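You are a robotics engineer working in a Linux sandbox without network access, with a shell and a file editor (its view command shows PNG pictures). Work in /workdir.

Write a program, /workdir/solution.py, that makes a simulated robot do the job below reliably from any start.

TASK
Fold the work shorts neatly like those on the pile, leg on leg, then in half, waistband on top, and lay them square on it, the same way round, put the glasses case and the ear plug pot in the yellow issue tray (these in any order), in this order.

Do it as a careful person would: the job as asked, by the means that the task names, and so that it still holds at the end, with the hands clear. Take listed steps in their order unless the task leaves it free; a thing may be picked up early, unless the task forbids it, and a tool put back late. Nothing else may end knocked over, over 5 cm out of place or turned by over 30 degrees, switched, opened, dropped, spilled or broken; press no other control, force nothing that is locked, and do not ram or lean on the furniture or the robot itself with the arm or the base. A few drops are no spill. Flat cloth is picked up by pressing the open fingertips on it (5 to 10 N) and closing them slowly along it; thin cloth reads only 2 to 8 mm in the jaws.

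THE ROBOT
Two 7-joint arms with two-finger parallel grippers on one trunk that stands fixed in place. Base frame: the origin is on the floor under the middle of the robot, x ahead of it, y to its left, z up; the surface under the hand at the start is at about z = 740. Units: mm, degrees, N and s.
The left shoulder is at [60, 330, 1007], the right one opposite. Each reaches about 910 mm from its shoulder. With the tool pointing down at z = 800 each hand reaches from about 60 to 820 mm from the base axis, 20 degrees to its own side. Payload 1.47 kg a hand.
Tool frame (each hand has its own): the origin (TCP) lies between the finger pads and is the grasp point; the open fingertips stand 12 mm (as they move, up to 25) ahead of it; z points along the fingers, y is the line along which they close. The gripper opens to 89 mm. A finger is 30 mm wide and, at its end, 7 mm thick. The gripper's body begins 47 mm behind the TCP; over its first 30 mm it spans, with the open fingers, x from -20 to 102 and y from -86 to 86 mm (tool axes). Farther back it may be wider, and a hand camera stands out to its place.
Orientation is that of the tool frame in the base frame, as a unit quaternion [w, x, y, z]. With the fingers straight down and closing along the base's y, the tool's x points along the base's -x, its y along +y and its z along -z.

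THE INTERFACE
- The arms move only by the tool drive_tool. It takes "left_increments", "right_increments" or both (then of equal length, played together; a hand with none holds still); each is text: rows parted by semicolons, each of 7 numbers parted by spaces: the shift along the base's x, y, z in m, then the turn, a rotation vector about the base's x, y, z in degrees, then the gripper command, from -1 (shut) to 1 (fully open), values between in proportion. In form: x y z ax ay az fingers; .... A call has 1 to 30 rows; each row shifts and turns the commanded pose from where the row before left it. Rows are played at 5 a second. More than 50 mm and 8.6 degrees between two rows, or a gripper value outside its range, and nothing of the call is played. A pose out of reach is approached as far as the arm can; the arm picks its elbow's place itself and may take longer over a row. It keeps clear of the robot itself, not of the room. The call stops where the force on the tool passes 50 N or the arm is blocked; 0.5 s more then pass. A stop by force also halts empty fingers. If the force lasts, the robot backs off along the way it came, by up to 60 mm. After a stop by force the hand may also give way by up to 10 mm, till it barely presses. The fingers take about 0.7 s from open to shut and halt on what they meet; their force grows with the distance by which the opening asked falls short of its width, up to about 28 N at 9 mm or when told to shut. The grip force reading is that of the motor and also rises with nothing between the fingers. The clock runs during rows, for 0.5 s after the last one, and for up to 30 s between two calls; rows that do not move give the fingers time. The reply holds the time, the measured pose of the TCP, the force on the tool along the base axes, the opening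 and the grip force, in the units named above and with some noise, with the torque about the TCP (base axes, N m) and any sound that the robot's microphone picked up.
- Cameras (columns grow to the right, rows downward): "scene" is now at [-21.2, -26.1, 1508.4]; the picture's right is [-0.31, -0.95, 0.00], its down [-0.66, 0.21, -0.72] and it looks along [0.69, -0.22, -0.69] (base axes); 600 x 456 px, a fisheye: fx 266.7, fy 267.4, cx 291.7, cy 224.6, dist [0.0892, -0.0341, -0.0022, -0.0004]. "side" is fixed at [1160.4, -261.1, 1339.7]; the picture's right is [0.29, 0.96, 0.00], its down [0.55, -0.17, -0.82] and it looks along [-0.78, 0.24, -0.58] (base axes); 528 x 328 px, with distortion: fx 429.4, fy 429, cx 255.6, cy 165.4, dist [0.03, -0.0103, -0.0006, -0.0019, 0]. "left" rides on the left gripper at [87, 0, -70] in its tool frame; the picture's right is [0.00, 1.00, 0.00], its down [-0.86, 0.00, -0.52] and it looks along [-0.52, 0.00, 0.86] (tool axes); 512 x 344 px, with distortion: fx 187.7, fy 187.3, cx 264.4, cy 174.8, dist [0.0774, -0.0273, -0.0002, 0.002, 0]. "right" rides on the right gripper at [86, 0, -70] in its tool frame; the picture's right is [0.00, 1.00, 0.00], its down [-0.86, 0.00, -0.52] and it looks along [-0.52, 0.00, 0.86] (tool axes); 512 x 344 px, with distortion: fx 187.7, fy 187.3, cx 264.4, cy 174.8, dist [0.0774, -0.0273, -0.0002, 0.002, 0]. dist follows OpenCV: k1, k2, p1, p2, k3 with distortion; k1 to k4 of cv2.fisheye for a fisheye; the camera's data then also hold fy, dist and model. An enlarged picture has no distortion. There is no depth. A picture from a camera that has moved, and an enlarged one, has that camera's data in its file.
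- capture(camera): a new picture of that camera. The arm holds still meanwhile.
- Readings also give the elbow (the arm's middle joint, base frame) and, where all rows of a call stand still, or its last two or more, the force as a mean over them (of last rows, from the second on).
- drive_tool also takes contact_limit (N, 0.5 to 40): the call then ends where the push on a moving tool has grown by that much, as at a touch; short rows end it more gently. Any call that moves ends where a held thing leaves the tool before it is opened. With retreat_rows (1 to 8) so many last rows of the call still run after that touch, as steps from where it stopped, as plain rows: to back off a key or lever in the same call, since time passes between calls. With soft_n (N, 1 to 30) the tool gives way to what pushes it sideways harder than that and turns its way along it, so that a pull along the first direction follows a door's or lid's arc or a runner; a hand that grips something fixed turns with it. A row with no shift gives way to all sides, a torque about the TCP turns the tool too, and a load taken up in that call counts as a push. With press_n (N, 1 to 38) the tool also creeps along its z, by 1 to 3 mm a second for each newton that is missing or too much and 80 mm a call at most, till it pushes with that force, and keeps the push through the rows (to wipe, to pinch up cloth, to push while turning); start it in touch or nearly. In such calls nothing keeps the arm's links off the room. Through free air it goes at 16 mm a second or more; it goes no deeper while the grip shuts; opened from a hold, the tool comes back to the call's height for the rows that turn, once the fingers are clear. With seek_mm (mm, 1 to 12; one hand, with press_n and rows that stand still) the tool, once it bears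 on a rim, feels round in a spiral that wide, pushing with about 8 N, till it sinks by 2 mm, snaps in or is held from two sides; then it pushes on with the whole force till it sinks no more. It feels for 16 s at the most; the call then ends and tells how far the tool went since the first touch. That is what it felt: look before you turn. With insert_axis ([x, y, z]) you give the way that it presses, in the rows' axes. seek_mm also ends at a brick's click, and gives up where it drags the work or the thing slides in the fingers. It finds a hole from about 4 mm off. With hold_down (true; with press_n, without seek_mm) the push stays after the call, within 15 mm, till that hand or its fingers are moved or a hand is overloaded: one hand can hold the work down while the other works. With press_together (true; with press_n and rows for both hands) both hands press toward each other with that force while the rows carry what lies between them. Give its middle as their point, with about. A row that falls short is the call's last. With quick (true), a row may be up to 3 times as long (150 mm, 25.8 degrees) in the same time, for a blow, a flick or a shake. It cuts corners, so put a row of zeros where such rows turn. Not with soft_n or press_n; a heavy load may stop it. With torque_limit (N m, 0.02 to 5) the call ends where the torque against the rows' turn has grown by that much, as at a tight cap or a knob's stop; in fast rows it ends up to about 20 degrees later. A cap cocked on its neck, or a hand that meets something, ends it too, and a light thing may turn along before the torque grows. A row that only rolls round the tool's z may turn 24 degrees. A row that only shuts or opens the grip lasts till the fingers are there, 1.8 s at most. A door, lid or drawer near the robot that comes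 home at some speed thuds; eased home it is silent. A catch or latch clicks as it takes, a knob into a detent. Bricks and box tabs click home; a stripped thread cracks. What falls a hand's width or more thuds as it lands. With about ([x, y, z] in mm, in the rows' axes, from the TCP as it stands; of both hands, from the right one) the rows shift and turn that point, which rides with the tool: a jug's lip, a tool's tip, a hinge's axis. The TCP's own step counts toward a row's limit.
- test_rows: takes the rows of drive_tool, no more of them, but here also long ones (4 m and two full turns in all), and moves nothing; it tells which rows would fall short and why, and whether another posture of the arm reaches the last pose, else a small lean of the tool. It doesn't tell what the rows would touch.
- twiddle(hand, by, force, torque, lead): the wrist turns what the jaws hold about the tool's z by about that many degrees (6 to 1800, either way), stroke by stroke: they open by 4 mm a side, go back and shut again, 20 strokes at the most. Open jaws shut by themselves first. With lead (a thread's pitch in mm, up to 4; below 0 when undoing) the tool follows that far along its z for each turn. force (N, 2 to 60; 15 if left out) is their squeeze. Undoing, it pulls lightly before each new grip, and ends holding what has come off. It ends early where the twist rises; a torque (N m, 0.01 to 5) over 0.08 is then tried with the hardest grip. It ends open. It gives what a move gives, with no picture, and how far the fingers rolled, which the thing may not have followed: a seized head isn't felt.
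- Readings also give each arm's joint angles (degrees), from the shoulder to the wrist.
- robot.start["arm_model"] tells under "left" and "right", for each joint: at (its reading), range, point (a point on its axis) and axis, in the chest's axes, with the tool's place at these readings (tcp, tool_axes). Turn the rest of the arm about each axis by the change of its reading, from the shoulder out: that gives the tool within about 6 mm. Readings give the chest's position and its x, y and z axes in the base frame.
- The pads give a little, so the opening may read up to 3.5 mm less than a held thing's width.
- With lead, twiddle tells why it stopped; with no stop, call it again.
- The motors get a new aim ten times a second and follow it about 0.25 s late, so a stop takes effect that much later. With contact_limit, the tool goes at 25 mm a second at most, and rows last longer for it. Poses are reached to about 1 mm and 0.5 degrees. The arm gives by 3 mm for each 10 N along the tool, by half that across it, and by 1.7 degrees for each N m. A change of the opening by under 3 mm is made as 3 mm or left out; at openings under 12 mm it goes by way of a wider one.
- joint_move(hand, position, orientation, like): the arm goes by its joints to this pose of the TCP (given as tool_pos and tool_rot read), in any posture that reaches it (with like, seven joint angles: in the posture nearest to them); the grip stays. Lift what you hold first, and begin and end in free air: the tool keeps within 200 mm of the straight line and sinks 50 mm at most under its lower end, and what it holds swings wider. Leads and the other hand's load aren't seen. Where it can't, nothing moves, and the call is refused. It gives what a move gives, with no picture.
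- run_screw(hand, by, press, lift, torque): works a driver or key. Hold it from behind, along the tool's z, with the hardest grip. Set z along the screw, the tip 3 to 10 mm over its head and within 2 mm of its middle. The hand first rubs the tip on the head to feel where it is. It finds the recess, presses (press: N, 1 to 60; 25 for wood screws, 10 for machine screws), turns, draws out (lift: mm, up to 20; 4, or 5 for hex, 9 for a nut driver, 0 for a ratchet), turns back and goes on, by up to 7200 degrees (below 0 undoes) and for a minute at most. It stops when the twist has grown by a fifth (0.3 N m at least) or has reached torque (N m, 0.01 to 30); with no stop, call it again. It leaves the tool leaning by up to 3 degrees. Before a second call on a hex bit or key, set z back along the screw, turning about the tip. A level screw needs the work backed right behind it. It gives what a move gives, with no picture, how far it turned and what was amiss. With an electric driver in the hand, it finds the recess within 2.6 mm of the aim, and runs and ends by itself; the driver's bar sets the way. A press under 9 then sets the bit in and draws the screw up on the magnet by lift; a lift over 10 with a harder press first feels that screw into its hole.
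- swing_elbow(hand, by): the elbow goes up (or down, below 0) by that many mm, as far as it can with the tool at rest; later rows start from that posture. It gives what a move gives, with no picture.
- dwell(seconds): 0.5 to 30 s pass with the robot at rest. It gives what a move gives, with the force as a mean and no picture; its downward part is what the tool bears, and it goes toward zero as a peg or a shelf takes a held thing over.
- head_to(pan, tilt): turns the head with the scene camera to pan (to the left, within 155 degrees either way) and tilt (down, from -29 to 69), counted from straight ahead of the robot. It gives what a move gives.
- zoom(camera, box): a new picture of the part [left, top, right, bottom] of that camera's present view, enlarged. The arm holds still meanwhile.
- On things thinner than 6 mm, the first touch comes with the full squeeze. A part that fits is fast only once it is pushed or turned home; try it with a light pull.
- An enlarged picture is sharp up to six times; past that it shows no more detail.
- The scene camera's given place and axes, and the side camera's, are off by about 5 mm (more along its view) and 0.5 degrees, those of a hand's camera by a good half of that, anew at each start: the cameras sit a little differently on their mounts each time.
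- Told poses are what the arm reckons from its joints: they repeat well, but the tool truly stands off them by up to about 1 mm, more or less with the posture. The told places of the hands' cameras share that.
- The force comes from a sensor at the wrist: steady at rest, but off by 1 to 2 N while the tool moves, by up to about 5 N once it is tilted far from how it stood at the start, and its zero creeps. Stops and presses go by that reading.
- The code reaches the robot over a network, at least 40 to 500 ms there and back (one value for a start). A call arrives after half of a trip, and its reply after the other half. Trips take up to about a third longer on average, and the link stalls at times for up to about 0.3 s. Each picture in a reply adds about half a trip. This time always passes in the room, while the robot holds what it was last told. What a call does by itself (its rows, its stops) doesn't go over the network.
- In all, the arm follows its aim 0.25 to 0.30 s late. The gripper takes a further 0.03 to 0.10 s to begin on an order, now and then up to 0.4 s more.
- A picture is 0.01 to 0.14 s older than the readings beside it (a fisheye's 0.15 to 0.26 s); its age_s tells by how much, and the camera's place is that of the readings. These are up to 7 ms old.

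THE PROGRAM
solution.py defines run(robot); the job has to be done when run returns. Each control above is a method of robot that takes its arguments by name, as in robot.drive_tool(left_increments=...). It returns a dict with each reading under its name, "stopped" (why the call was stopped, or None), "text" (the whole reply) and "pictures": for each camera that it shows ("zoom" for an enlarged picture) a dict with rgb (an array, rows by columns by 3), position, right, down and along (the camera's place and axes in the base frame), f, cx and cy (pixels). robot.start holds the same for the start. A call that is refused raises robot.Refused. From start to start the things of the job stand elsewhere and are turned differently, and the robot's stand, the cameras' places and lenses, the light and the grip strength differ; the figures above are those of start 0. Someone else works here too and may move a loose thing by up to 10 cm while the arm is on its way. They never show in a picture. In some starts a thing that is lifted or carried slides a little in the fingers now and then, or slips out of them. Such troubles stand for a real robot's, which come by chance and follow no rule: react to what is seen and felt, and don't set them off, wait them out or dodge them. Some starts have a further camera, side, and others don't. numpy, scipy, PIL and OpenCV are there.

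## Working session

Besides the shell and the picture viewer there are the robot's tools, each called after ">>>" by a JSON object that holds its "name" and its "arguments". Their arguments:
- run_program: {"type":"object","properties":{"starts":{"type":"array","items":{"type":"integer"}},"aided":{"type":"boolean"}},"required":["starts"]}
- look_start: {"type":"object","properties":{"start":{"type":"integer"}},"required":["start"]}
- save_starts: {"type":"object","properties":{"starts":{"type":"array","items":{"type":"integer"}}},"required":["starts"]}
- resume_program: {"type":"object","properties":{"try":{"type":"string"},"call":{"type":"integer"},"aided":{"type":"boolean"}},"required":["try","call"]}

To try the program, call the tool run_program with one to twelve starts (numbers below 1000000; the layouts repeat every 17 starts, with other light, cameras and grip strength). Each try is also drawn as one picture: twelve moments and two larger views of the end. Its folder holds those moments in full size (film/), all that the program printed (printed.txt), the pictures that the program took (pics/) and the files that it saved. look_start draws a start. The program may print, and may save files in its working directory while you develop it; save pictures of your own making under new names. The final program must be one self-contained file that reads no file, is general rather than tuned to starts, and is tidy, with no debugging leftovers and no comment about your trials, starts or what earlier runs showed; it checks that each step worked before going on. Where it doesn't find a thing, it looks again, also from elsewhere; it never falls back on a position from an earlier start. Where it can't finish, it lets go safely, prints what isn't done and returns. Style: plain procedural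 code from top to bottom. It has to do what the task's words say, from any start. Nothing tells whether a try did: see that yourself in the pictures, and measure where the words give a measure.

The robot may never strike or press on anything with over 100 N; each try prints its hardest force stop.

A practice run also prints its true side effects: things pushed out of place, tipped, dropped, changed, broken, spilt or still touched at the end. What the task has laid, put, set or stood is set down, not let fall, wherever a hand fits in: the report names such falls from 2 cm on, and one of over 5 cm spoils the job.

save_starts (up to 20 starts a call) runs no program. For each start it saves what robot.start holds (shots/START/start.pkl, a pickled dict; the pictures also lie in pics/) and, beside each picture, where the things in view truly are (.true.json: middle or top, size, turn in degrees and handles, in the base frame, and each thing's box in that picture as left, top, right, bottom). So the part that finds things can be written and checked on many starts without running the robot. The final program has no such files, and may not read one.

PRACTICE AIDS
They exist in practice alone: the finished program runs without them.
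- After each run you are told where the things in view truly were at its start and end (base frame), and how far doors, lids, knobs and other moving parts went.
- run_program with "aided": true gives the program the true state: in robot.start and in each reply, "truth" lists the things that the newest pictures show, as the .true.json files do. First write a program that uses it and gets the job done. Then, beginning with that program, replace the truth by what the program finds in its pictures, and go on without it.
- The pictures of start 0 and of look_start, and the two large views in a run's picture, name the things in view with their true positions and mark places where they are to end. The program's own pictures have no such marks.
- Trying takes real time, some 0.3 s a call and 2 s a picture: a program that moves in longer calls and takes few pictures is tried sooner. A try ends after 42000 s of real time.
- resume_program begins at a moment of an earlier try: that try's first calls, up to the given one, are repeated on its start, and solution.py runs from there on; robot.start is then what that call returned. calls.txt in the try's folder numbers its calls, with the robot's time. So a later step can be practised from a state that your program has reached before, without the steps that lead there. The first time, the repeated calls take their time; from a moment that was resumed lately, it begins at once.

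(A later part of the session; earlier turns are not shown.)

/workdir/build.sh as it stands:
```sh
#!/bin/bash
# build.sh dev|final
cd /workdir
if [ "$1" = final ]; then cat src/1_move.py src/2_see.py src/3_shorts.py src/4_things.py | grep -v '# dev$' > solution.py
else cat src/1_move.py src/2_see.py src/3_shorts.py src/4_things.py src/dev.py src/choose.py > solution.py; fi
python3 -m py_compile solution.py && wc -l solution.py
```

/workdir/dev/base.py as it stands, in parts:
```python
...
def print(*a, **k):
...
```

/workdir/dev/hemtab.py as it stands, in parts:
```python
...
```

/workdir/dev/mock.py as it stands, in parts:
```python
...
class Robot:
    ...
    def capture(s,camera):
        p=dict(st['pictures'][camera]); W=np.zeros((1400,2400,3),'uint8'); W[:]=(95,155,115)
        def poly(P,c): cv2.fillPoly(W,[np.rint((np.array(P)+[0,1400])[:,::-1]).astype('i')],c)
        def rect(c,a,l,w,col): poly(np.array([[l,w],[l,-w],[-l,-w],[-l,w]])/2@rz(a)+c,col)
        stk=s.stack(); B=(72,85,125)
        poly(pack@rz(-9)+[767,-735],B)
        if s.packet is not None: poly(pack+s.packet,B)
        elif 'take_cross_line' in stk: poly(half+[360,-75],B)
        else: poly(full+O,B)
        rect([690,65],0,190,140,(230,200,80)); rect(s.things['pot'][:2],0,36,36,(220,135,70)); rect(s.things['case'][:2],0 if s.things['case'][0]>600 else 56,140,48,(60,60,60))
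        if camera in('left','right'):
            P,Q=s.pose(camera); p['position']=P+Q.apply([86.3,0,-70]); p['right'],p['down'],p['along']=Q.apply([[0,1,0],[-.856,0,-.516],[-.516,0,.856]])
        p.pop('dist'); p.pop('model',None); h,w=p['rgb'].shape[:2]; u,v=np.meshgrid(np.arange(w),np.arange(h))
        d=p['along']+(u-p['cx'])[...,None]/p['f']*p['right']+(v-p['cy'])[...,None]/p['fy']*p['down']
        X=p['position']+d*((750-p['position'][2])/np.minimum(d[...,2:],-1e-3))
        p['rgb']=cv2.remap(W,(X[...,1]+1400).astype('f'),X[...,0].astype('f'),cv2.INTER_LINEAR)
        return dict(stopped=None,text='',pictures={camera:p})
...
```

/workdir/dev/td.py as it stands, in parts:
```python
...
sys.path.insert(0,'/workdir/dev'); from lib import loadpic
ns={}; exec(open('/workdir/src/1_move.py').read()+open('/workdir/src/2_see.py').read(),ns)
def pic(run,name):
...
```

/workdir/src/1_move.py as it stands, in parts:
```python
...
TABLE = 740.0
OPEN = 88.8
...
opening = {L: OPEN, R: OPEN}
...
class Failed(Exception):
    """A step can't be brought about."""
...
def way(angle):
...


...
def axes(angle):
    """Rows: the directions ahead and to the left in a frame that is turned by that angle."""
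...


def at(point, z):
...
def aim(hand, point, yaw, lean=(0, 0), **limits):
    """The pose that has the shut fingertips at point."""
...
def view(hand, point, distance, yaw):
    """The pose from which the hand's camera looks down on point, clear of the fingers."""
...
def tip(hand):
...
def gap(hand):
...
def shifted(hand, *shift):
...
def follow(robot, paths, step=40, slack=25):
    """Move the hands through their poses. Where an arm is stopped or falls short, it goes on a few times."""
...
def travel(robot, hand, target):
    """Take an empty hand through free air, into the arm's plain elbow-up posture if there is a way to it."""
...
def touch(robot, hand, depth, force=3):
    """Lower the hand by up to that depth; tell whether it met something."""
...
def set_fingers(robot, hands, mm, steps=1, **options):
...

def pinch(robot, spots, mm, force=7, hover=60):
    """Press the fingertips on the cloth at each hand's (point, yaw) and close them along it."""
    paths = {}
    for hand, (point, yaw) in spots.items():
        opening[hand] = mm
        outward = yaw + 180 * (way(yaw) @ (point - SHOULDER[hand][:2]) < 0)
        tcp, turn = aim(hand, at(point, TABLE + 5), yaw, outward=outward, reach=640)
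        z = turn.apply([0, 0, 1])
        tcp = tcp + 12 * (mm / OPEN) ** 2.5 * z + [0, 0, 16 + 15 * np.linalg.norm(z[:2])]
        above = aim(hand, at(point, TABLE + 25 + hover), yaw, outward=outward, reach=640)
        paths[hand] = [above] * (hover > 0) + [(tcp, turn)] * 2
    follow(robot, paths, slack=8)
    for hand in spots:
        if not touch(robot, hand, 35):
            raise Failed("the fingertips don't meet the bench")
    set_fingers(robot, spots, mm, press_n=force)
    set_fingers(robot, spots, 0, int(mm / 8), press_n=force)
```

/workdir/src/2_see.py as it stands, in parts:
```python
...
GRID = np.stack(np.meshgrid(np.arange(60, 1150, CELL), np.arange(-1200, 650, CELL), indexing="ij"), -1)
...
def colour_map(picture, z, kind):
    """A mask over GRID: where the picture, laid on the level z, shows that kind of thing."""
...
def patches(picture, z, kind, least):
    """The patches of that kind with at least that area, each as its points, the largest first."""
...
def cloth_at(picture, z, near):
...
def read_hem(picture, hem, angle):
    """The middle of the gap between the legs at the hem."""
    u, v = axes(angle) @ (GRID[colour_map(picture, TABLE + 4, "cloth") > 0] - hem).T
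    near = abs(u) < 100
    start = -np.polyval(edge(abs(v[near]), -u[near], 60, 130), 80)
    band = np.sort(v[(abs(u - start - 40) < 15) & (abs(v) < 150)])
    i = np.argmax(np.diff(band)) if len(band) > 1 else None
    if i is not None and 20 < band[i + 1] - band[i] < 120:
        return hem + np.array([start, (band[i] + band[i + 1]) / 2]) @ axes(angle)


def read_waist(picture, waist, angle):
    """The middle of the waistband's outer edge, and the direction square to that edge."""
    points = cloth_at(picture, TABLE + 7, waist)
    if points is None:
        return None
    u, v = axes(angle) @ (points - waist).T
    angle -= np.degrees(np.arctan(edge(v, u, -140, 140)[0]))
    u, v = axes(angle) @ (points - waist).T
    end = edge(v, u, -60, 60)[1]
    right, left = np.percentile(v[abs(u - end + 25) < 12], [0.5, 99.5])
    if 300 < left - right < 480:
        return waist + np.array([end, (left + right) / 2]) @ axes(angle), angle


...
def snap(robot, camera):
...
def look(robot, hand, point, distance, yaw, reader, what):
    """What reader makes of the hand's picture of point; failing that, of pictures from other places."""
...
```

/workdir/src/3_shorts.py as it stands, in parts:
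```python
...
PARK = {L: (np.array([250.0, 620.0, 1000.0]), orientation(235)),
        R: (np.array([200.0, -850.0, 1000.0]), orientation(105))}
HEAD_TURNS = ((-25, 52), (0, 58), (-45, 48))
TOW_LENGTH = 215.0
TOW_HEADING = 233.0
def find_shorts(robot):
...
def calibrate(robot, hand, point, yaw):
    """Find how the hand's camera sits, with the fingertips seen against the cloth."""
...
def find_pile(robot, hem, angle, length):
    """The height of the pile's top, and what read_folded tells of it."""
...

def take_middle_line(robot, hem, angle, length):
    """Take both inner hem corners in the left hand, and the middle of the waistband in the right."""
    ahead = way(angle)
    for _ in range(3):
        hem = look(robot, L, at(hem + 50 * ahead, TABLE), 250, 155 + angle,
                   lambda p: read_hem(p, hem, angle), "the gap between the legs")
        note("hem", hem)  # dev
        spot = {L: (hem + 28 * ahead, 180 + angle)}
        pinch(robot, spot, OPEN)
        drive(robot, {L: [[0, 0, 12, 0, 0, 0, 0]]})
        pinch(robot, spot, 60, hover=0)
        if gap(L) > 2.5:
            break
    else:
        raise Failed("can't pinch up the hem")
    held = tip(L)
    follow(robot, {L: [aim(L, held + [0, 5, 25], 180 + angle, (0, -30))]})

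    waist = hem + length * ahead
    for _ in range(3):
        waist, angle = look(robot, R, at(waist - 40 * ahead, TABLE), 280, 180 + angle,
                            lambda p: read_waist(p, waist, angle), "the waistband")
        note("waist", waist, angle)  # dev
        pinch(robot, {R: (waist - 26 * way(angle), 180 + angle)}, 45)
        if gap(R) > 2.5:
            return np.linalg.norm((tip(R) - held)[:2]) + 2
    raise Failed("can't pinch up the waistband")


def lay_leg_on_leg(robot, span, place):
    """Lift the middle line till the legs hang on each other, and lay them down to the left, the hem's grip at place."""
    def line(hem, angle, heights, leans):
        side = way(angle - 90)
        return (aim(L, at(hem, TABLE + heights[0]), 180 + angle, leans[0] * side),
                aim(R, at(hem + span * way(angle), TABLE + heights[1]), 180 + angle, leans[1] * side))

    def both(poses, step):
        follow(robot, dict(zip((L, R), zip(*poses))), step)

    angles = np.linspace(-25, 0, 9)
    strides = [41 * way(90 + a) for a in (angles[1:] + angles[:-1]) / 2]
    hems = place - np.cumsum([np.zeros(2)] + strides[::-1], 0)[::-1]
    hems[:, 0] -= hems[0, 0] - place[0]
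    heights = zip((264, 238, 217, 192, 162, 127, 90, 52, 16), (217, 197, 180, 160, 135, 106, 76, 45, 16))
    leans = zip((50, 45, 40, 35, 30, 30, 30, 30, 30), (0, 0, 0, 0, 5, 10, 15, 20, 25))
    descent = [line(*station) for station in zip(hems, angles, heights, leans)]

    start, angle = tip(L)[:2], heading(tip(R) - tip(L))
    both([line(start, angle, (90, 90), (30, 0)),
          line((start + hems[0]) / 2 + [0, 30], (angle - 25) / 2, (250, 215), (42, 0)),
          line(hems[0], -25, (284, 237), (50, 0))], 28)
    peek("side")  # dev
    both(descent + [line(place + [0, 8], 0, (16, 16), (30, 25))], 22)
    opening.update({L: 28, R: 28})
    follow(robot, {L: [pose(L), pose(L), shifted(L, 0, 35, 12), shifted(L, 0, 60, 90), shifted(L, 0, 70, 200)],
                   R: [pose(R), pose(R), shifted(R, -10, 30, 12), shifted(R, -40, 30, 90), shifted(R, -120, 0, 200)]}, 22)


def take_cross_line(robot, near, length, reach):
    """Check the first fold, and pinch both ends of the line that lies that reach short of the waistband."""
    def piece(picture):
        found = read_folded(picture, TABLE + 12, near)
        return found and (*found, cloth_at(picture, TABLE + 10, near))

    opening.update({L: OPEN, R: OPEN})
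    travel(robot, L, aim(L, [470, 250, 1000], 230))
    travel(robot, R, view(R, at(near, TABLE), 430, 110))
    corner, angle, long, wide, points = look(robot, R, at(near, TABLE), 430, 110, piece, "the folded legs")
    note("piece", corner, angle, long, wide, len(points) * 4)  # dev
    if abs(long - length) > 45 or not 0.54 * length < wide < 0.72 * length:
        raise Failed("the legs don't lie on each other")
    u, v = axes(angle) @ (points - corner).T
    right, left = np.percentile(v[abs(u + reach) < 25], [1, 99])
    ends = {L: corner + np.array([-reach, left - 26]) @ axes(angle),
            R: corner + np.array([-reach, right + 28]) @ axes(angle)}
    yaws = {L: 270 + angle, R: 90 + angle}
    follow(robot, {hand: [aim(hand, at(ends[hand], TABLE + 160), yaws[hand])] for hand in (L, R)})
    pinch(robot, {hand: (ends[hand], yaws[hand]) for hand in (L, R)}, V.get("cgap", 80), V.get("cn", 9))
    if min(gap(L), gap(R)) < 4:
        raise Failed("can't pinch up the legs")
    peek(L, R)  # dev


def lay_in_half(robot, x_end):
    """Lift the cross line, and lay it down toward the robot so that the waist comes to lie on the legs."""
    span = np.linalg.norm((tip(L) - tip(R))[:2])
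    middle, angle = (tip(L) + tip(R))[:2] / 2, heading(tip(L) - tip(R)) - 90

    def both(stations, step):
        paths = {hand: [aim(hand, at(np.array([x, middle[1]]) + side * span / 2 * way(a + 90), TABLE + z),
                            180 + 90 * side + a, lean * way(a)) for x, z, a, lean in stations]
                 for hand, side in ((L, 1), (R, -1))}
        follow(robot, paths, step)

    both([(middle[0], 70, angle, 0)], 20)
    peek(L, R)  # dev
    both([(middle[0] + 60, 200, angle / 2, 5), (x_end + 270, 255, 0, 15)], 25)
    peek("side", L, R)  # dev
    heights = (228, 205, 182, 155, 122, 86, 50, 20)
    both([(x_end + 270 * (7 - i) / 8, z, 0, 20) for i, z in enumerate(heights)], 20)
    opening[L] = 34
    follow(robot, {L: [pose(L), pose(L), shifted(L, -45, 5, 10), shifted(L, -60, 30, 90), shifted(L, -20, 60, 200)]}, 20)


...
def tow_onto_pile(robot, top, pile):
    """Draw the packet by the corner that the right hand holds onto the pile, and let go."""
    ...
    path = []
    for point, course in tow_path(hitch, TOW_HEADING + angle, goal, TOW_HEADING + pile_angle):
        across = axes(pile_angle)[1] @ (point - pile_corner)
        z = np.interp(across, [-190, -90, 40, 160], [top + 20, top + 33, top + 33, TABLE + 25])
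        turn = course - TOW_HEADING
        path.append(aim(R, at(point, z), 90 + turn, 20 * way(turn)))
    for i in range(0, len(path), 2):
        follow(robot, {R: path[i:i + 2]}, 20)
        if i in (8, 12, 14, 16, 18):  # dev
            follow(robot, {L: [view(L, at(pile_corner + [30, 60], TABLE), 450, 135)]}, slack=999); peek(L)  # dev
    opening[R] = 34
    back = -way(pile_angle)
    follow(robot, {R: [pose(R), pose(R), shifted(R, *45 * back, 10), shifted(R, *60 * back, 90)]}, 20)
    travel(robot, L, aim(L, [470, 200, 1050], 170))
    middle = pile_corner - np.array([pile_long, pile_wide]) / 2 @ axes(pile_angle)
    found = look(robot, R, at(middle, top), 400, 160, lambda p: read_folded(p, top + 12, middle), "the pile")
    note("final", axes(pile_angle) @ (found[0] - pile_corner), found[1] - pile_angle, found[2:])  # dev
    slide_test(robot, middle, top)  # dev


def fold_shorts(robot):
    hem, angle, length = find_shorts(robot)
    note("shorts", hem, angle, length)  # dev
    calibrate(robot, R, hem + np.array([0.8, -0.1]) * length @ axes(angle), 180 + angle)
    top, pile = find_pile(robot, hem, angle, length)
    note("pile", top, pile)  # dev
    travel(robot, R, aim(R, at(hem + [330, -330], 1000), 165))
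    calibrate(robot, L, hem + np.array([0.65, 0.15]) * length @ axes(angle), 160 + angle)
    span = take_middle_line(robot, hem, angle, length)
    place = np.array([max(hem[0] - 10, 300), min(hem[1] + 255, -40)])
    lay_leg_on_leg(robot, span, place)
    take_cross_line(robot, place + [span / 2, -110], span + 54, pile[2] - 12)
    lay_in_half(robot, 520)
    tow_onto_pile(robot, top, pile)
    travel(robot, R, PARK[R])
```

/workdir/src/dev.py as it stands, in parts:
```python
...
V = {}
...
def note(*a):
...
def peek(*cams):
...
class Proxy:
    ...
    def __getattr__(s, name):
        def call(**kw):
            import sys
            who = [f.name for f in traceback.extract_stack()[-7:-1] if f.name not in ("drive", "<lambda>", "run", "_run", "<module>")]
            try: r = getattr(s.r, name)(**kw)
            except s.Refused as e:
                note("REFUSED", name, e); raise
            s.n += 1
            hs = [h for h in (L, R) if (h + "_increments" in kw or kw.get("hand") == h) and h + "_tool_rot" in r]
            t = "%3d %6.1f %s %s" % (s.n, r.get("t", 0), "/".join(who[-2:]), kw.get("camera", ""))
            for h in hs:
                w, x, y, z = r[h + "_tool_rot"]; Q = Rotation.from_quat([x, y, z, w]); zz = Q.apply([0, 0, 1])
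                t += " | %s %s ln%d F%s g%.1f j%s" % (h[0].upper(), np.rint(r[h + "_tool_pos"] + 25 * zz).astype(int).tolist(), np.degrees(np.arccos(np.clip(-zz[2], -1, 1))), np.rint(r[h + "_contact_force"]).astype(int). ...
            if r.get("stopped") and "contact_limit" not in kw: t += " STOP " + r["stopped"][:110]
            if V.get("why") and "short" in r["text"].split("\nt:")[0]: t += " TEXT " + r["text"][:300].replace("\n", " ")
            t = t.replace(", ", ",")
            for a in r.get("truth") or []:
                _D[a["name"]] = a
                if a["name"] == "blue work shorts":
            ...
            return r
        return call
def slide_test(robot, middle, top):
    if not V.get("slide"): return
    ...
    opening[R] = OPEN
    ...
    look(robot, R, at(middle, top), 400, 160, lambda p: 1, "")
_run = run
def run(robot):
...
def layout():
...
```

```bash
cd /workdir
python3 - <<'E'
p='src/1_move.py'; s=open(p).read()
s=s.replace('''def pinch(robot, spots, mm, force=7, hover=60):
    """Press the fingertips on the cloth at each hand's (point, yaw) and close them along it."""''','''def pinch(robot, spots, mm, force=7, hover=60, to=0):
    """Press the fingertips, mm apart, on the cloth at each hand's (point, yaw) and close them along it."""''')
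s=s.replace("    set_fingers(robot, spots, 0, int(mm / 8), press_n=force)","    set_fingers(robot, spots, to, int((mm - to) / 8), press_n=force)")
open(p,'w').write(s)

p='src/2_see.py'; s=open(p).read()
s=s.replace('''    """The middle of the gap between the legs at the hem."""''','''    """The middle of the gap between the legs at the hem, and its width a little way up."""''')
s=s.replace("        return hem + np.array([start, (band[i] + band[i + 1]) / 2]) @ axes(angle)\n","        return hem + np.array([start, (band[i] + band[i + 1]) / 2]) @ axes(angle), band[i + 1] - band[i]\n")
s=s.replace("abs(u - end + 25) < 12","abs(u - end + 60) < 12")
s=s.replace("if 300 < left - right < 480:","if 300 < left - right < 500:")
open(p,'w').write(s)

p='src/3_shorts.py'; s=open(p).read()
a=s.index('def take_middle_line'); b=s.index('def lay_leg_on_leg')
s=s[:a]+'''def take_hem(robot, hem, angle):
    """Draw the legs together, pinch up both inner hem corners with the left hand, and lift them a little."""
    ahead, left = axes(angle)
    yaw = 180 + angle
    hem, slit = look(robot, L, at(hem + 50 * ahead, TABLE), 250, yaw - 25,
                     lambda p: read_hem(p, hem, angle), "the gap between the legs")
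    note("hem", hem, slit)  # dev
    spot = hem + 28 * ahead
    pinch(robot, {L: (spot, yaw)}, OPEN, to=np.clip(OPEN - slit - 6, 10, 60))
    for _ in range(3):
        follow(robot, {L: [shifted(L, 0, 0, 12)]})
        pinch(robot, {L: (spot, yaw)}, 82, hover=0)
        if gap(L) < 2.5:
            continue
        follow(robot, {L: [aim(L, at(spot, TABLE + 100), yaw)]}, 20)
        points = cloth_at(snap(robot, L), TABLE + 5, spot + 80 * ahead)
        if points is None:
            break
        across = (points[(points - spot) @ ahead < 0] - spot) @ left
        lopsided = across.max(initial=0) + across.min(initial=0)
        note("lopsided", lopsided, across.max(initial=0))  # dev
        if abs(lopsided) < 42:
            follow(robot, {L: [aim(L, at(spot, TABLE + 100), yaw, -30 * left)]})
            return
        follow(robot, {L: [aim(L, at(spot, TABLE + 14), yaw)]}, 20)
        set_fingers(robot, [L], 82, 4)
        spot = spot + 25 * np.sign(lopsided) * left
    raise Failed("can't pinch up both legs at the hem")


def take_waist(robot, waist, angle):
    """Pinch up the middle of the waistband with the right hand."""
    travel(robot, R, view(R, at(waist - 40 * way(angle), TABLE), 280, 180 + angle))
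    for _ in range(3):
        waist, angle = look(robot, R, at(waist - 40 * way(angle), TABLE), 280, 180 + angle,
                            lambda p: read_waist(p, waist, angle), "the waistband")
        note("waist", waist, angle)  # dev
        pinch(robot, {R: (waist - 26 * way(angle), 180 + angle)}, 45)
        if gap(R) > 2.5:
            return
    raise Failed("can't pinch up the waistband")


'''+s[b:]
a=s.index('    u, v = axes(angle) @ (points - corner).T\n    right, left'); b=s.index('def lay_in_half')
s=s[:a]+'''    angle -= SKEW
    u, v = axes(angle) @ (points - corner).T
    right, left = np.percentile(v[abs(u + reach) < 25], [1, 99])
    ends = {L: corner + np.array([-reach, left - 26]) @ axes(angle),
            R: corner + np.array([-reach, right + 28]) @ axes(angle)}
    yaws = {L: 270 + angle, R: 90 + angle}
    follow(robot, {hand: [aim(hand, at(ends[hand], TABLE + 160), yaws[hand])] for hand in (L, R)})
    for mm in (80, OPEN, OPEN):
        pinch(robot, {hand: (ends[hand], yaws[hand]) for hand in (L, R)}, mm, 9)
        follow(robot, {hand: [aim(hand, at(ends[hand], TABLE + 70), yaws[hand])] for hand in (L, R)}, 20)
        peek(L)  # dev
        beneath = np.linalg.norm(GRID - ends[R] + 10 * way(angle + 90), axis=2) < 7
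        covered = colour_map(snap(robot, R), TABLE + 2, "cloth")[beneath].mean()
        note("covered", covered)  # dev
        if V.get("nocheck"): covered = 0  # dev
        if min(gap(L), gap(R)) > 4 and covered < 0.8:
            return
        follow(robot, {hand: [aim(hand, at(ends[hand], TABLE + 14), yaws[hand])] for hand in (L, R)}, 20)
        set_fingers(robot, (L, R), OPEN, 4)
    raise Failed("can't pinch up both legs across the middle")


'''+s[b:]
s=s.replace('''    both([(middle[0], 70, angle, 0)], 20)
    peek(L, R)  # dev
''','')
s=s.replace('''    peek("side", L, R)  # dev
''','')
s=s.replace("TOW_LENGTH = 215.0","SKEW = 3.0\nTOW_LENGTH = 215.0")
s=s.replace('''    peek("side")  # dev
    grip =''','''    angle -= SKEW / 2
    grip =''')
s=s.replace('''        if i in (8, 12, 14, 16, 18):  # dev
            follow(robot, {L: [view(L, at(pile_corner + [30, 60], TABLE), 450, 135)]}, slack=999); peek(L)  # dev
''','')
s=s.replace("    slide_test(robot, middle, top)  # dev","    press_test(robot, pile, top)  # dev")
a=s.index('def fold_shorts')
s=s[:a]+'''def fold_shorts(robot):
    hem, angle, length = find_shorts(robot)
    note("shorts", hem, angle, length)  # dev
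    calibrate(robot, R, hem + np.array([0.8, -0.1]) * length @ axes(angle), 180 + angle)
    travel(robot, R, PARK[R])
    calibrate(robot, L, hem + np.array([0.65, 0.15]) * length @ axes(angle), 160 + angle)
    take_hem(robot, hem, angle)
    take_waist(robot, hem + length * way(angle), angle)
    span = np.linalg.norm(tip(R) - tip(L)) + 4
    note("span", span)  # dev
    place = np.array([max(hem[0] - 10, 300), min(hem[1] + 255, -40)])
    lay_leg_on_leg(robot, span, place)
    top, pile = find_pile(robot, hem, angle, length)
    note("pile", top, pile)  # dev
    take_cross_line(robot, place + [span / 2, -110], span + 54, pile[2] + 3)
    lay_in_half(robot, 520)
    tow_onto_pile(robot, top, pile)
    travel(robot, R, PARK[R])
'''
open(p,'w').write(s)

p='src/dev.py'; s=open(p).read()
a=s.index('def slide_test'); b=s.index('_run = run')
s=s[:a]+'''def press_test(robot, pile, top):
    if not V.get("press"): return
    corner, angle, long, wide = pile
    opening[R] = OPEN
    for v in (-60, -200):
        P = corner + np.array([-long + 20, v]) @ axes(angle)
        follow(robot, {R: [aim(R, at(P, top + 90), 180 + angle), aim(R, at(P, top + 35), 180 + angle)]})
        touch(robot, R, 50, 8)
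        follow(robot, {R: [shifted(R, 0, 0, 70)]})
    note("pressed")
    look(robot, R, at(corner - [130, 140], top), 400, 160, lambda p: 1, "")
'''+s[b:]
s=s.replace('''            if V.get("why") and "short" in r["text"].split("\\nt:")[0]: t += " TEXT " + r["text"][:300].replace("\\n", " ")\n''','')
open(p,'w').write(s)
E
cat > src/choose.py <<'E'
def choose(robot, steps):
    V["press"] = layout() in (1, 6)
    V["nocheck"] = 1
    return steps
E
./build.sh dev; timeout 500 python3 dev/mock.py 2>&1 | tail -5; grep '^#' /tmp/mock/log.txt | cut -c1-160
cat > /tmp/t.py <<'E'
import sys,re,glob,json,numpy as np
sys.path.insert(0,'dev'); from td import *
for s in '1 8 13 2 9 12 15 16 0 4 6 11'.split():
    d=f'runs/015_start{s}'; f=sorted(glob.glob(d+'/pics/*_right.png'))[1]
    log=open(d+'/log.txt').read().split('\n')
    k=[i for i,l in enumerate(log) if 'peek right' in l][0]
    neck=json.loads([re.search(r'neck (\[.*?\])',l).group(1) for l in log[:k+2] if 'neck' in l][-1])
    try: r=ns['read_waist'](pic('015_'+s,f.split('/')[-1][:-4]),np.array(neck[:2])+[5,-4],0.)
    except Exception as e: r=e
    print(s,neck,r)
E
python3 /tmp/t.py
```

```text
836 solution.py
Stopped: can't pinch up both legs at the hem. Not done: the shorts, folded and laid on the pile; the ear plug pot in the tray; the glasses case in the tray.
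# shorts [ 404.5 -357. ] -0.2 479.8
# camera right None
# camera left None
# hem [ 399.7 -354.8] 54.0
# lopsided 230.8 230.8
# lopsided 247.8 247.8
# lopsided 253.7 274.8
1 [710, -155, 742] (array([ 637.5705745 , -194.19005865]), np.float64(-26.05349531049095))
8 [758, -204, 742] (array([ 679.74240036, -256.94216017]), np.float64(-25.79602649449995))
13 [817, -304, 742] (array([ 739.00596152, -347.42083994]), np.float64(-26.08663511320002))
2 [809, -205, 742] (array([ 735.20017935, -251.92008768]), np.float64(-26.05349531049095))
9 [707, -256, 742] (array([ 637.23157547, -295.89575623]), np.float64(-25.64100582430528))
12 [867, -356, 742] (array([ 751.97122412, -398.66388551]), np.float64(-29.24882633654698))
15 [814, -256, 742] (array([ 743.85007497, -301.76548998]), np.float64(-25.301378625419723))
16 [761, -206, 742] (array([ 684.18621711, -247.81834619]), np.float64(-25.769327624338718))
0 [864, -305, 742] (array([ 782.64362614, -342.0298584 ]), np.float64(-27.135139622076878))
4 [858, -255, 742] (array([ 820.07045707, -299.9174068 ]), np.float64(-20.767592698369135))
6 [707, -355, 742] (array([ 621.48, -398.74]), np.float64(-26.56505117707799))
11 [761, -353, 742] (array([ 667.45516334, -399.13516773]), np.float64(-27.32389130134654))
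```

```bash
cd /workdir; python3 - <<'E'
p='src/3_shorts.py'; s=open(p).read()
s=s.replace('''        points = cloth_at(snap(robot, L), TABLE + 5, spot + 80 * ahead)
        if points is None:
            break
        across = (points[(points - spot) @ ahead < 0] - spot) @ left
''','''        u, v = axes(angle) @ (np.vstack([spot] + patches(snap(robot, L), TABLE + 5, "cloth", 8000)) - spot).T
        across = v[(u < 0) & (u > -120) & (abs(v) < 330)]
''')
open(p,'w').write(s)
p='src/2_see.py'; s=open(p).read()
s=s.replace("if 300 < left - right < 500:","if 300 < left - right < 500 and abs(end) < 70:")
open(p,'w').write(s)
E
./build.sh dev; timeout 500 python3 dev/mock.py 2>&1 | tail -5; grep '^#' /tmp/mock/log.txt | cut -c1-160
```

```text
834 solution.py
Stopped: can't pinch up both legs at the hem. Not done: the shorts, folded and laid on the pile; the ear plug pot in the tray; the glasses case in the tray.
# shorts [ 404.5 -357. ] -0.2 479.8
# camera right None
# camera left None
# hem [ 399.7 -354.8] 54.0
# lopsided -94.4 230.8
# lopsided -88.4 211.8
# lopsided -82.4 190.8
```

```bash
cd /workdir; sed -i 's/if abs(lopsided) < 42:/if abs(lopsided) < 38:/' src/3_shorts.py; python3 - <<'E'
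p='dev/mock.py'; s=open(p).read()
s=s.replace("        else: poly(full+O,B)","        elif 'take_hem' in stk and s.S['left_finger_gap']==6: poly(full*[1,.6]+O,B)\n        elif 'find_pile' in stk: poly(half+[360,-75],B)\n        else: poly(full+O,B)")
open(p,'w').write(s)
E
./build.sh dev; timeout 500 python3 dev/mock.py 2>&1 | tail -5; grep '^#' /tmp/mock/log.txt | cut -c1-160
```

```text
834 solution.py
Done: the shorts lie folded on the pile, and the pot and the case are in the tray.
# shorts [ 404.5 -357. ] -0.2 479.8
# camera right None
# camera left None
# hem [ 399.7 -354.8] 54.0
# lopsided -2.4 192.8
# waist [ 880. -355.] -0.0
# span 441.2
# pile 773.5 ([ 757.  -741.3] -8.9 253.5 277.2)
# piece [838. -76.] 0.0 474.0 306.0 121580
# covered 1.0
# packet [756. -82.] 0.0 262.0 286.0 hitch [ 520.  -328.4]
# goal [ 495.8 -953.8] -8.9
# final [-18.3  22.7] 8.8 (264.4 284.0)
# found pot ([388.  11.] 34.0 32.0 0.0) tray ([687.  65.] 172.0 128.0 0.0)
# again ([398.   2.] 30.0 30.0 -90.0)
# found pot ([729.  97.] 36.0 36.0 -90.0) tray ([690.  65.] 174.0 128.0 0.0)
# found case ([475.1 130.6] 130.7 45.3 56.3) tray ([687.  65.] 172.0 128.0 0.0)
# again ([481.8 140.2] 122.9 42.5 56.3)
# found case ([687.  45.] 128.0 40.0 0.0) tray ([690.  65.] 174.0 128.0 0.0)
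```

>>> {"name": "run_program", "arguments": {"starts": [1,8,6,12,13,2,11,4], "aided": true}}

```text
start 1: the program ran to its end; ended at 316 s after 159 calls; force stops 0; side effects: none; picture: runs/016_start1/film.png
truly, at the start (base frame, mm): blue work shorts middle [488.0, -155.0, 743.0], its own corners (two of the hem, then the upper outer ends) [[250.0, 162.0, 747.0], [250.0, -472.0, 746.0], [729.0, -353.0, 747.0], [729.0, 39.0, 751.0]], the middle of its top edge [730.0, -155.0, 742.0], 100% lying open; glasses case middle [344.0, 396.0, 756.0], turned 7.0 degrees; yellow issue tray top [540.0, 265.0, 744.0], turned 0.0 degrees; ear plug pot middle [352.0, 194.0, 756.0], turned 43.0 degrees; issue tray middle [540.0, 265.0, 760.0], turned 0.0 degrees
truly, at the end (base frame, mm): blue work shorts middle [430.0, -617.0, 781.0], its own corners (two of the hem, then the upper outer ends) [[533.0, -760.0, 775.0], [510.0, -738.0, 773.0], [594.0, -662.0, 786.0], [593.0, -643.0, 777.0]], the middle of its top edge [566.0, -469.0, 794.0], 31% lying open; glasses case middle [544.0, 248.0, 760.0], turned 90.0 degrees; yellow issue tray top [540.0, 265.0, 744.0], turned 0.0 degrees; ear plug pot middle [584.0, 300.0, 760.0], turned -22.0 degrees; issue tray middle [540.0, 265.0, 760.0], turned 0.0 degrees; folded work shorts middle [460.0, -652.0, 764.0], turned -86.0 degrees; folded work shorts middle [443.0, -664.0, 748.0], turned -88.0 degrees
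Done: the shorts lie folded on the pile, and the pot and the case are in the tray.

start 8: the program ran to its end; ended at 262 s after 134 calls; force stops 0; side effects: none; picture: runs/016_start8/film.png
truly, at the start (base frame, mm): blue work shorts middle [538.0, -205.0, 743.0], its own corners (two of the hem, then the upper outer ends) [[300.0, 112.0, 747.0], [300.0, -522.0, 746.0], [779.0, -403.0, 747.0], [779.0, -11.0, 751.0]], the middle of its top edge [780.0, -205.0, 742.0], 100% lying open; glasses case middle [366.0, 337.0, 756.0], turned -1.0 degrees; yellow issue tray top [590.0, 215.0, 744.0], turned 0.0 degrees; ear plug pot middle [409.0, 211.0, 756.0], turned 97.0 degrees
truly, at the end (base frame, mm): blue work shorts middle [498.0, -694.0, 781.0], its own corners (two of the hem, then the upper outer ends) [[601.0, -833.0, 781.0], [588.0, -844.0, 773.0], [664.0, -742.0, 781.0], [662.0, -719.0, 774.0]], the middle of its top edge [640.0, -557.0, 786.0], 32% lying open; glasses case middle [587.0, 197.0, 760.0], turned -91.0 degrees; yellow issue tray top [590.0, 215.0, 744.0], turned 0.0 degrees; ear plug pot middle [632.0, 248.0, 760.0], turned 27.0 degrees; issue tray middle [590.0, 215.0, 760.0], turned 0.0 degrees; folded work shorts middle [511.0, -715.0, 764.0], turned -82.0 degrees; folded work shorts middle [496.0, -725.0, 748.0], turned -85.0 degrees
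Done: the shorts lie folded on the pile, and the pot and the case are in the tray.

start 6: the program ran to its end; ended at 32 s after 24 calls; force stops 0; side effects: none; picture: runs/016_start6/film.png
truly, at the start (base frame, mm): blue work shorts middle [488.0, -355.0, 743.0], its own corners (two of the hem, then the upper outer ends) [[250.0, -38.0, 747.0], [250.0, -672.0, 746.0], [729.0, -553.0, 747.0], [729.0, -161.0, 751.0]], the middle of its top edge [730.0, -355.0, 742.0], 100% lying open; glasses case middle [314.0, 134.0, 756.0], turned -126.0 degrees; yellow issue tray top [540.0, 65.0, 744.0], turned 0.0 degrees; ear plug pot middle [331.0, 26.0, 756.0], turned -150.0 degrees; issue tray middle [540.0, 65.0, 760.0], turned 0.0 degrees
truly, at the end (base frame, mm): blue work shorts middle [488.0, -355.0, 743.0], its own corners (two of the hem, then the upper outer ends) [[250.0, -38.0, 747.0], [250.0, -672.0, 746.0], [729.0, -553.0, 747.0], [729.0, -161.0, 751.0]], the middle of its top edge [730.0, -355.0, 742.0], 100% lying open; glasses case middle [314.0, 134.0, 756.0], turned -126.0 degrees; yellow issue tray top [540.0, 65.0, 744.0], turned 0.0 degrees; ear plug pot middle [331.0, 26.0, 756.0], turned -150.0 degrees; folded work shorts middle [504.0, -871.0, 764.0], turned -96.0 degrees; folded work shorts middle [485.0, -876.0, 748.0], turned -98.0 degrees
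Stopped: an arm doesn't get where it has to go. Not done: the shorts, folded and laid on the pile; the ear plug pot in the tray; the glasses case in the tray.

start 12: the program ran to its end; ended at 249 s after 137 calls; force stops 0; side effects: none; picture: runs/016_start12/film.png
truly, at the start (base frame, mm): blue work shorts middle [638.0, -355.0, 743.0], its own corners (two of the hem, then the upper outer ends) [[400.0, -38.0, 747.0], [400.0, -672.0, 746.0], [879.0, -553.0, 747.0], [879.0, -161.0, 751.0]], the middle of its top edge [880.0, -355.0, 742.0], 100% lying open; glasses case middle [476.0, 131.0, 756.0], turned -34.0 degrees; yellow issue tray top [690.0, 65.0, 744.0], turned 0.0 degrees; ear plug pot middle [389.0, 11.0, 756.0], turned 172.0 degrees; issue tray middle [690.0, 65.0, 760.0], turned 0.0 degrees
truly, at the end (base frame, mm): blue work shorts middle [615.0, -848.0, 781.0], its own corners (two of the hem, then the upper outer ends) [[657.0, -1017.0, 781.0], [639.0, -1014.0, 773.0], [752.0, -953.0, 782.0], [754.0, -939.0, 764.0]], the middle of its top edge [802.0, -774.0, 779.0], 32% lying open; glasses case middle [688.0, 43.0, 760.0], turned -89.0 degrees; yellow issue tray top [690.0, 65.0, 744.0], turned 0.0 degrees; ear plug pot middle [733.0, 95.0, 760.0], turned 126.0 degrees; issue tray middle [690.0, 65.0, 760.0], turned 0.0 degrees
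Done: the shorts lie folded on the pile, and the pot and the case are in the tray.

start 13: the program ran to its end; ended at 286 s after 134 calls; force stops 0; side effects: none; picture: runs/016_start13/film.png
truly, at the start (base frame, mm): blue work shorts middle [588.0, -305.0, 743.0], its own corners (two of the hem, then the upper outer ends) [[350.0, 12.0, 747.0], [350.0, -622.0, 746.0], [829.0, -503.0, 747.0], [829.0, -111.0, 751.0]], the middle of its top edge [830.0, -305.0, 742.0], 100% lying open; glasses case middle [398.0, 236.0, 756.0], turned 175.0 degrees; yellow issue tray top [640.0, 115.0, 744.0], turned 0.0 degrees; ear plug pot middle [351.0, 86.0, 756.0], turned 24.0 degrees; issue tray middle [640.0, 115.0, 760.0], turned 0.0 degrees
truly, at the end (base frame, mm): blue work shorts middle [553.0, -795.0, 781.0], its own corners (two of the hem, then the upper outer ends) [[655.0, -946.0, 783.0], [639.0, -950.0, 774.0], [715.0, -834.0, 790.0], [716.0, -824.0, 776.0]], the middle of its top edge [690.0, -643.0, 789.0], 31% lying open; glasses case middle [640.0, 95.0, 760.0], turned 90.0 degrees; yellow issue tray top [640.0, 115.0, 744.0], turned 0.0 degrees; ear plug pot middle [681.0, 147.0, 760.0], turned -26.0 degrees; issue tray middle [640.0, 115.0, 760.0], turned 0.0 degrees; folded work shorts middle [577.0, -823.0, 764.0], turned -85.0 degrees; folded work shorts middle [560.0, -835.0, 748.0], turned -88.0 degrees
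Done: the shorts lie folded on the pile, and the pot and the case are in the tray.

start 2: the program ran to its end; ended at 261 s after 145 calls; force stops 0; side effects: none; picture: runs/016_start2/film.png
truly, at the start (base frame, mm): blue work shorts middle [588.0, -205.0, 743.0], its own corners (two of the hem, then the upper outer ends) [[350.0, 112.0, 747.0], [350.0, -522.0, 746.0], [829.0, -403.0, 747.0], [829.0, -11.0, 751.0]], the middle of its top edge [830.0, -205.0, 742.0], 100% lying open; glasses case middle [447.0, 172.0, 756.0], turned 64.0 degrees; yellow issue tray top [640.0, 215.0, 744.0], turned 0.0 degrees; ear plug pot middle [429.0, 270.0, 756.0], turned 2.0 degrees; issue tray middle [640.0, 215.0, 760.0], turned 0.0 degrees
truly, at the end (base frame, mm): blue work shorts middle [512.0, -708.0, 781.0], its own corners (two of the hem, then the upper outer ends) [[589.0, -865.0, 782.0], [572.0, -863.0, 773.0], [667.0, -781.0, 788.0], [669.0, -769.0, 772.0]], the middle of its top edge [680.0, -586.0, 785.0], 31% lying open; glasses case middle [639.0, 194.0, 760.0], turned 90.0 degrees; yellow issue tray top [640.0, 215.0, 744.0], turned 0.0 degrees; ear plug pot middle [681.0, 245.0, 760.0], turned -80.0 degrees; issue tray middle [640.0, 215.0, 760.0], turned 0.0 degrees; folded work shorts middle [520.0, -724.0, 764.0], turned -92.0 degrees; folded work shorts middle [500.0, -734.0, 748.0], turned -95.0 degrees
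Done: the shorts lie folded on the pile, and the pot and the case are in the tray.

start 11: the program ran to its end; ended at 44 s after 25 calls; force stops 0; side effects: none; picture: runs/016_start11/film.png
truly, at the start (base frame, mm): blue work shorts middle [538.0, -355.0, 743.0], its own corners (two of the hem, then the upper outer ends) [[300.0, -38.0, 747.0], [300.0, -672.0, 746.0], [779.0, -553.0, 747.0], [779.0, -161.0, 751.0]], the middle of its top edge [780.0, -355.0, 742.0], 100% lying open; glasses case middle [420.0, 77.0, 756.0], turned 160.0 degrees; yellow issue tray top [590.0, 65.0, 744.0], turned 0.0 degrees; ear plug pot middle [311.0, 57.0, 756.0], turned 149.0 degrees; issue tray middle [590.0, 65.0, 760.0], turned 0.0 degrees
truly, at the end (base frame, mm): blue work shorts middle [533.0, -356.0, 742.0], its own corners (two of the hem, then the upper outer ends) [[282.0, -74.0, 744.0], [284.0, -638.0, 743.0], [771.0, -555.0, 745.0], [770.0, -159.0, 750.0]], the middle of its top edge [779.0, -355.0, 742.0], 100% lying open; glasses case middle [420.0, 77.0, 756.0], turned 160.0 degrees; yellow issue tray top [590.0, 65.0, 744.0], turned 0.0 degrees; ear plug pot middle [311.0, 57.0, 756.0], turned 149.0 degrees; folded work shorts middle [533.0, -859.0, 764.0], turned -85.0 degrees; folded work shorts middle [516.0, -871.0, 748.0], turned -88.0 degrees
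Stopped: what was held slipped out of the fingers. Not done: the shorts, folded and laid on the pile; the ear plug pot in the tray; the glasses case in the tray.

start 4: the program ran to its end; ended at 251 s after 143 calls; force stops 0; side effects: none; picture: runs/016_start4/film.png
truly, at the start (base frame, mm): blue work shorts middle [638.0, -255.0, 743.0], its own corners (two of the hem, then the upper outer ends) [[400.0, 62.0, 747.0], [400.0, -572.0, 746.0], [879.0, -453.0, 747.0], [879.0, -61.0, 751.0]], the middle of its top edge [880.0, -255.0, 742.0], 100% lying open; glasses case middle [528.0, 270.0, 756.0], turned 175.0 degrees; yellow issue tray top [690.0, 165.0, 744.0], turned 0.0 degrees; ear plug pot middle [526.0, 147.0, 756.0], turned -111.0 degrees; issue tray middle [690.0, 165.0, 760.0], turned 0.0 degrees
truly, at the end (base frame, mm): blue work shorts middle [593.0, -733.0, 781.0], its own corners (two of the hem, then the upper outer ends) [[664.0, -900.0, 769.0], [644.0, -900.0, 773.0], [742.0, -804.0, 790.0], [744.0, -794.0, 774.0]], the middle of its top edge [757.0, -611.0, 787.0], 31% lying open; glasses case middle [694.0, 144.0, 760.0], turned 90.0 degrees; yellow issue tray top [690.0, 165.0, 744.0], turned 0.0 degrees; ear plug pot middle [731.0, 195.0, 760.0], turned -38.0 degrees; issue tray middle [690.0, 165.0, 760.0], turned 0.0 degrees
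Done: the shorts lie folded on the pile, and the pot and the case are in the tray.
```

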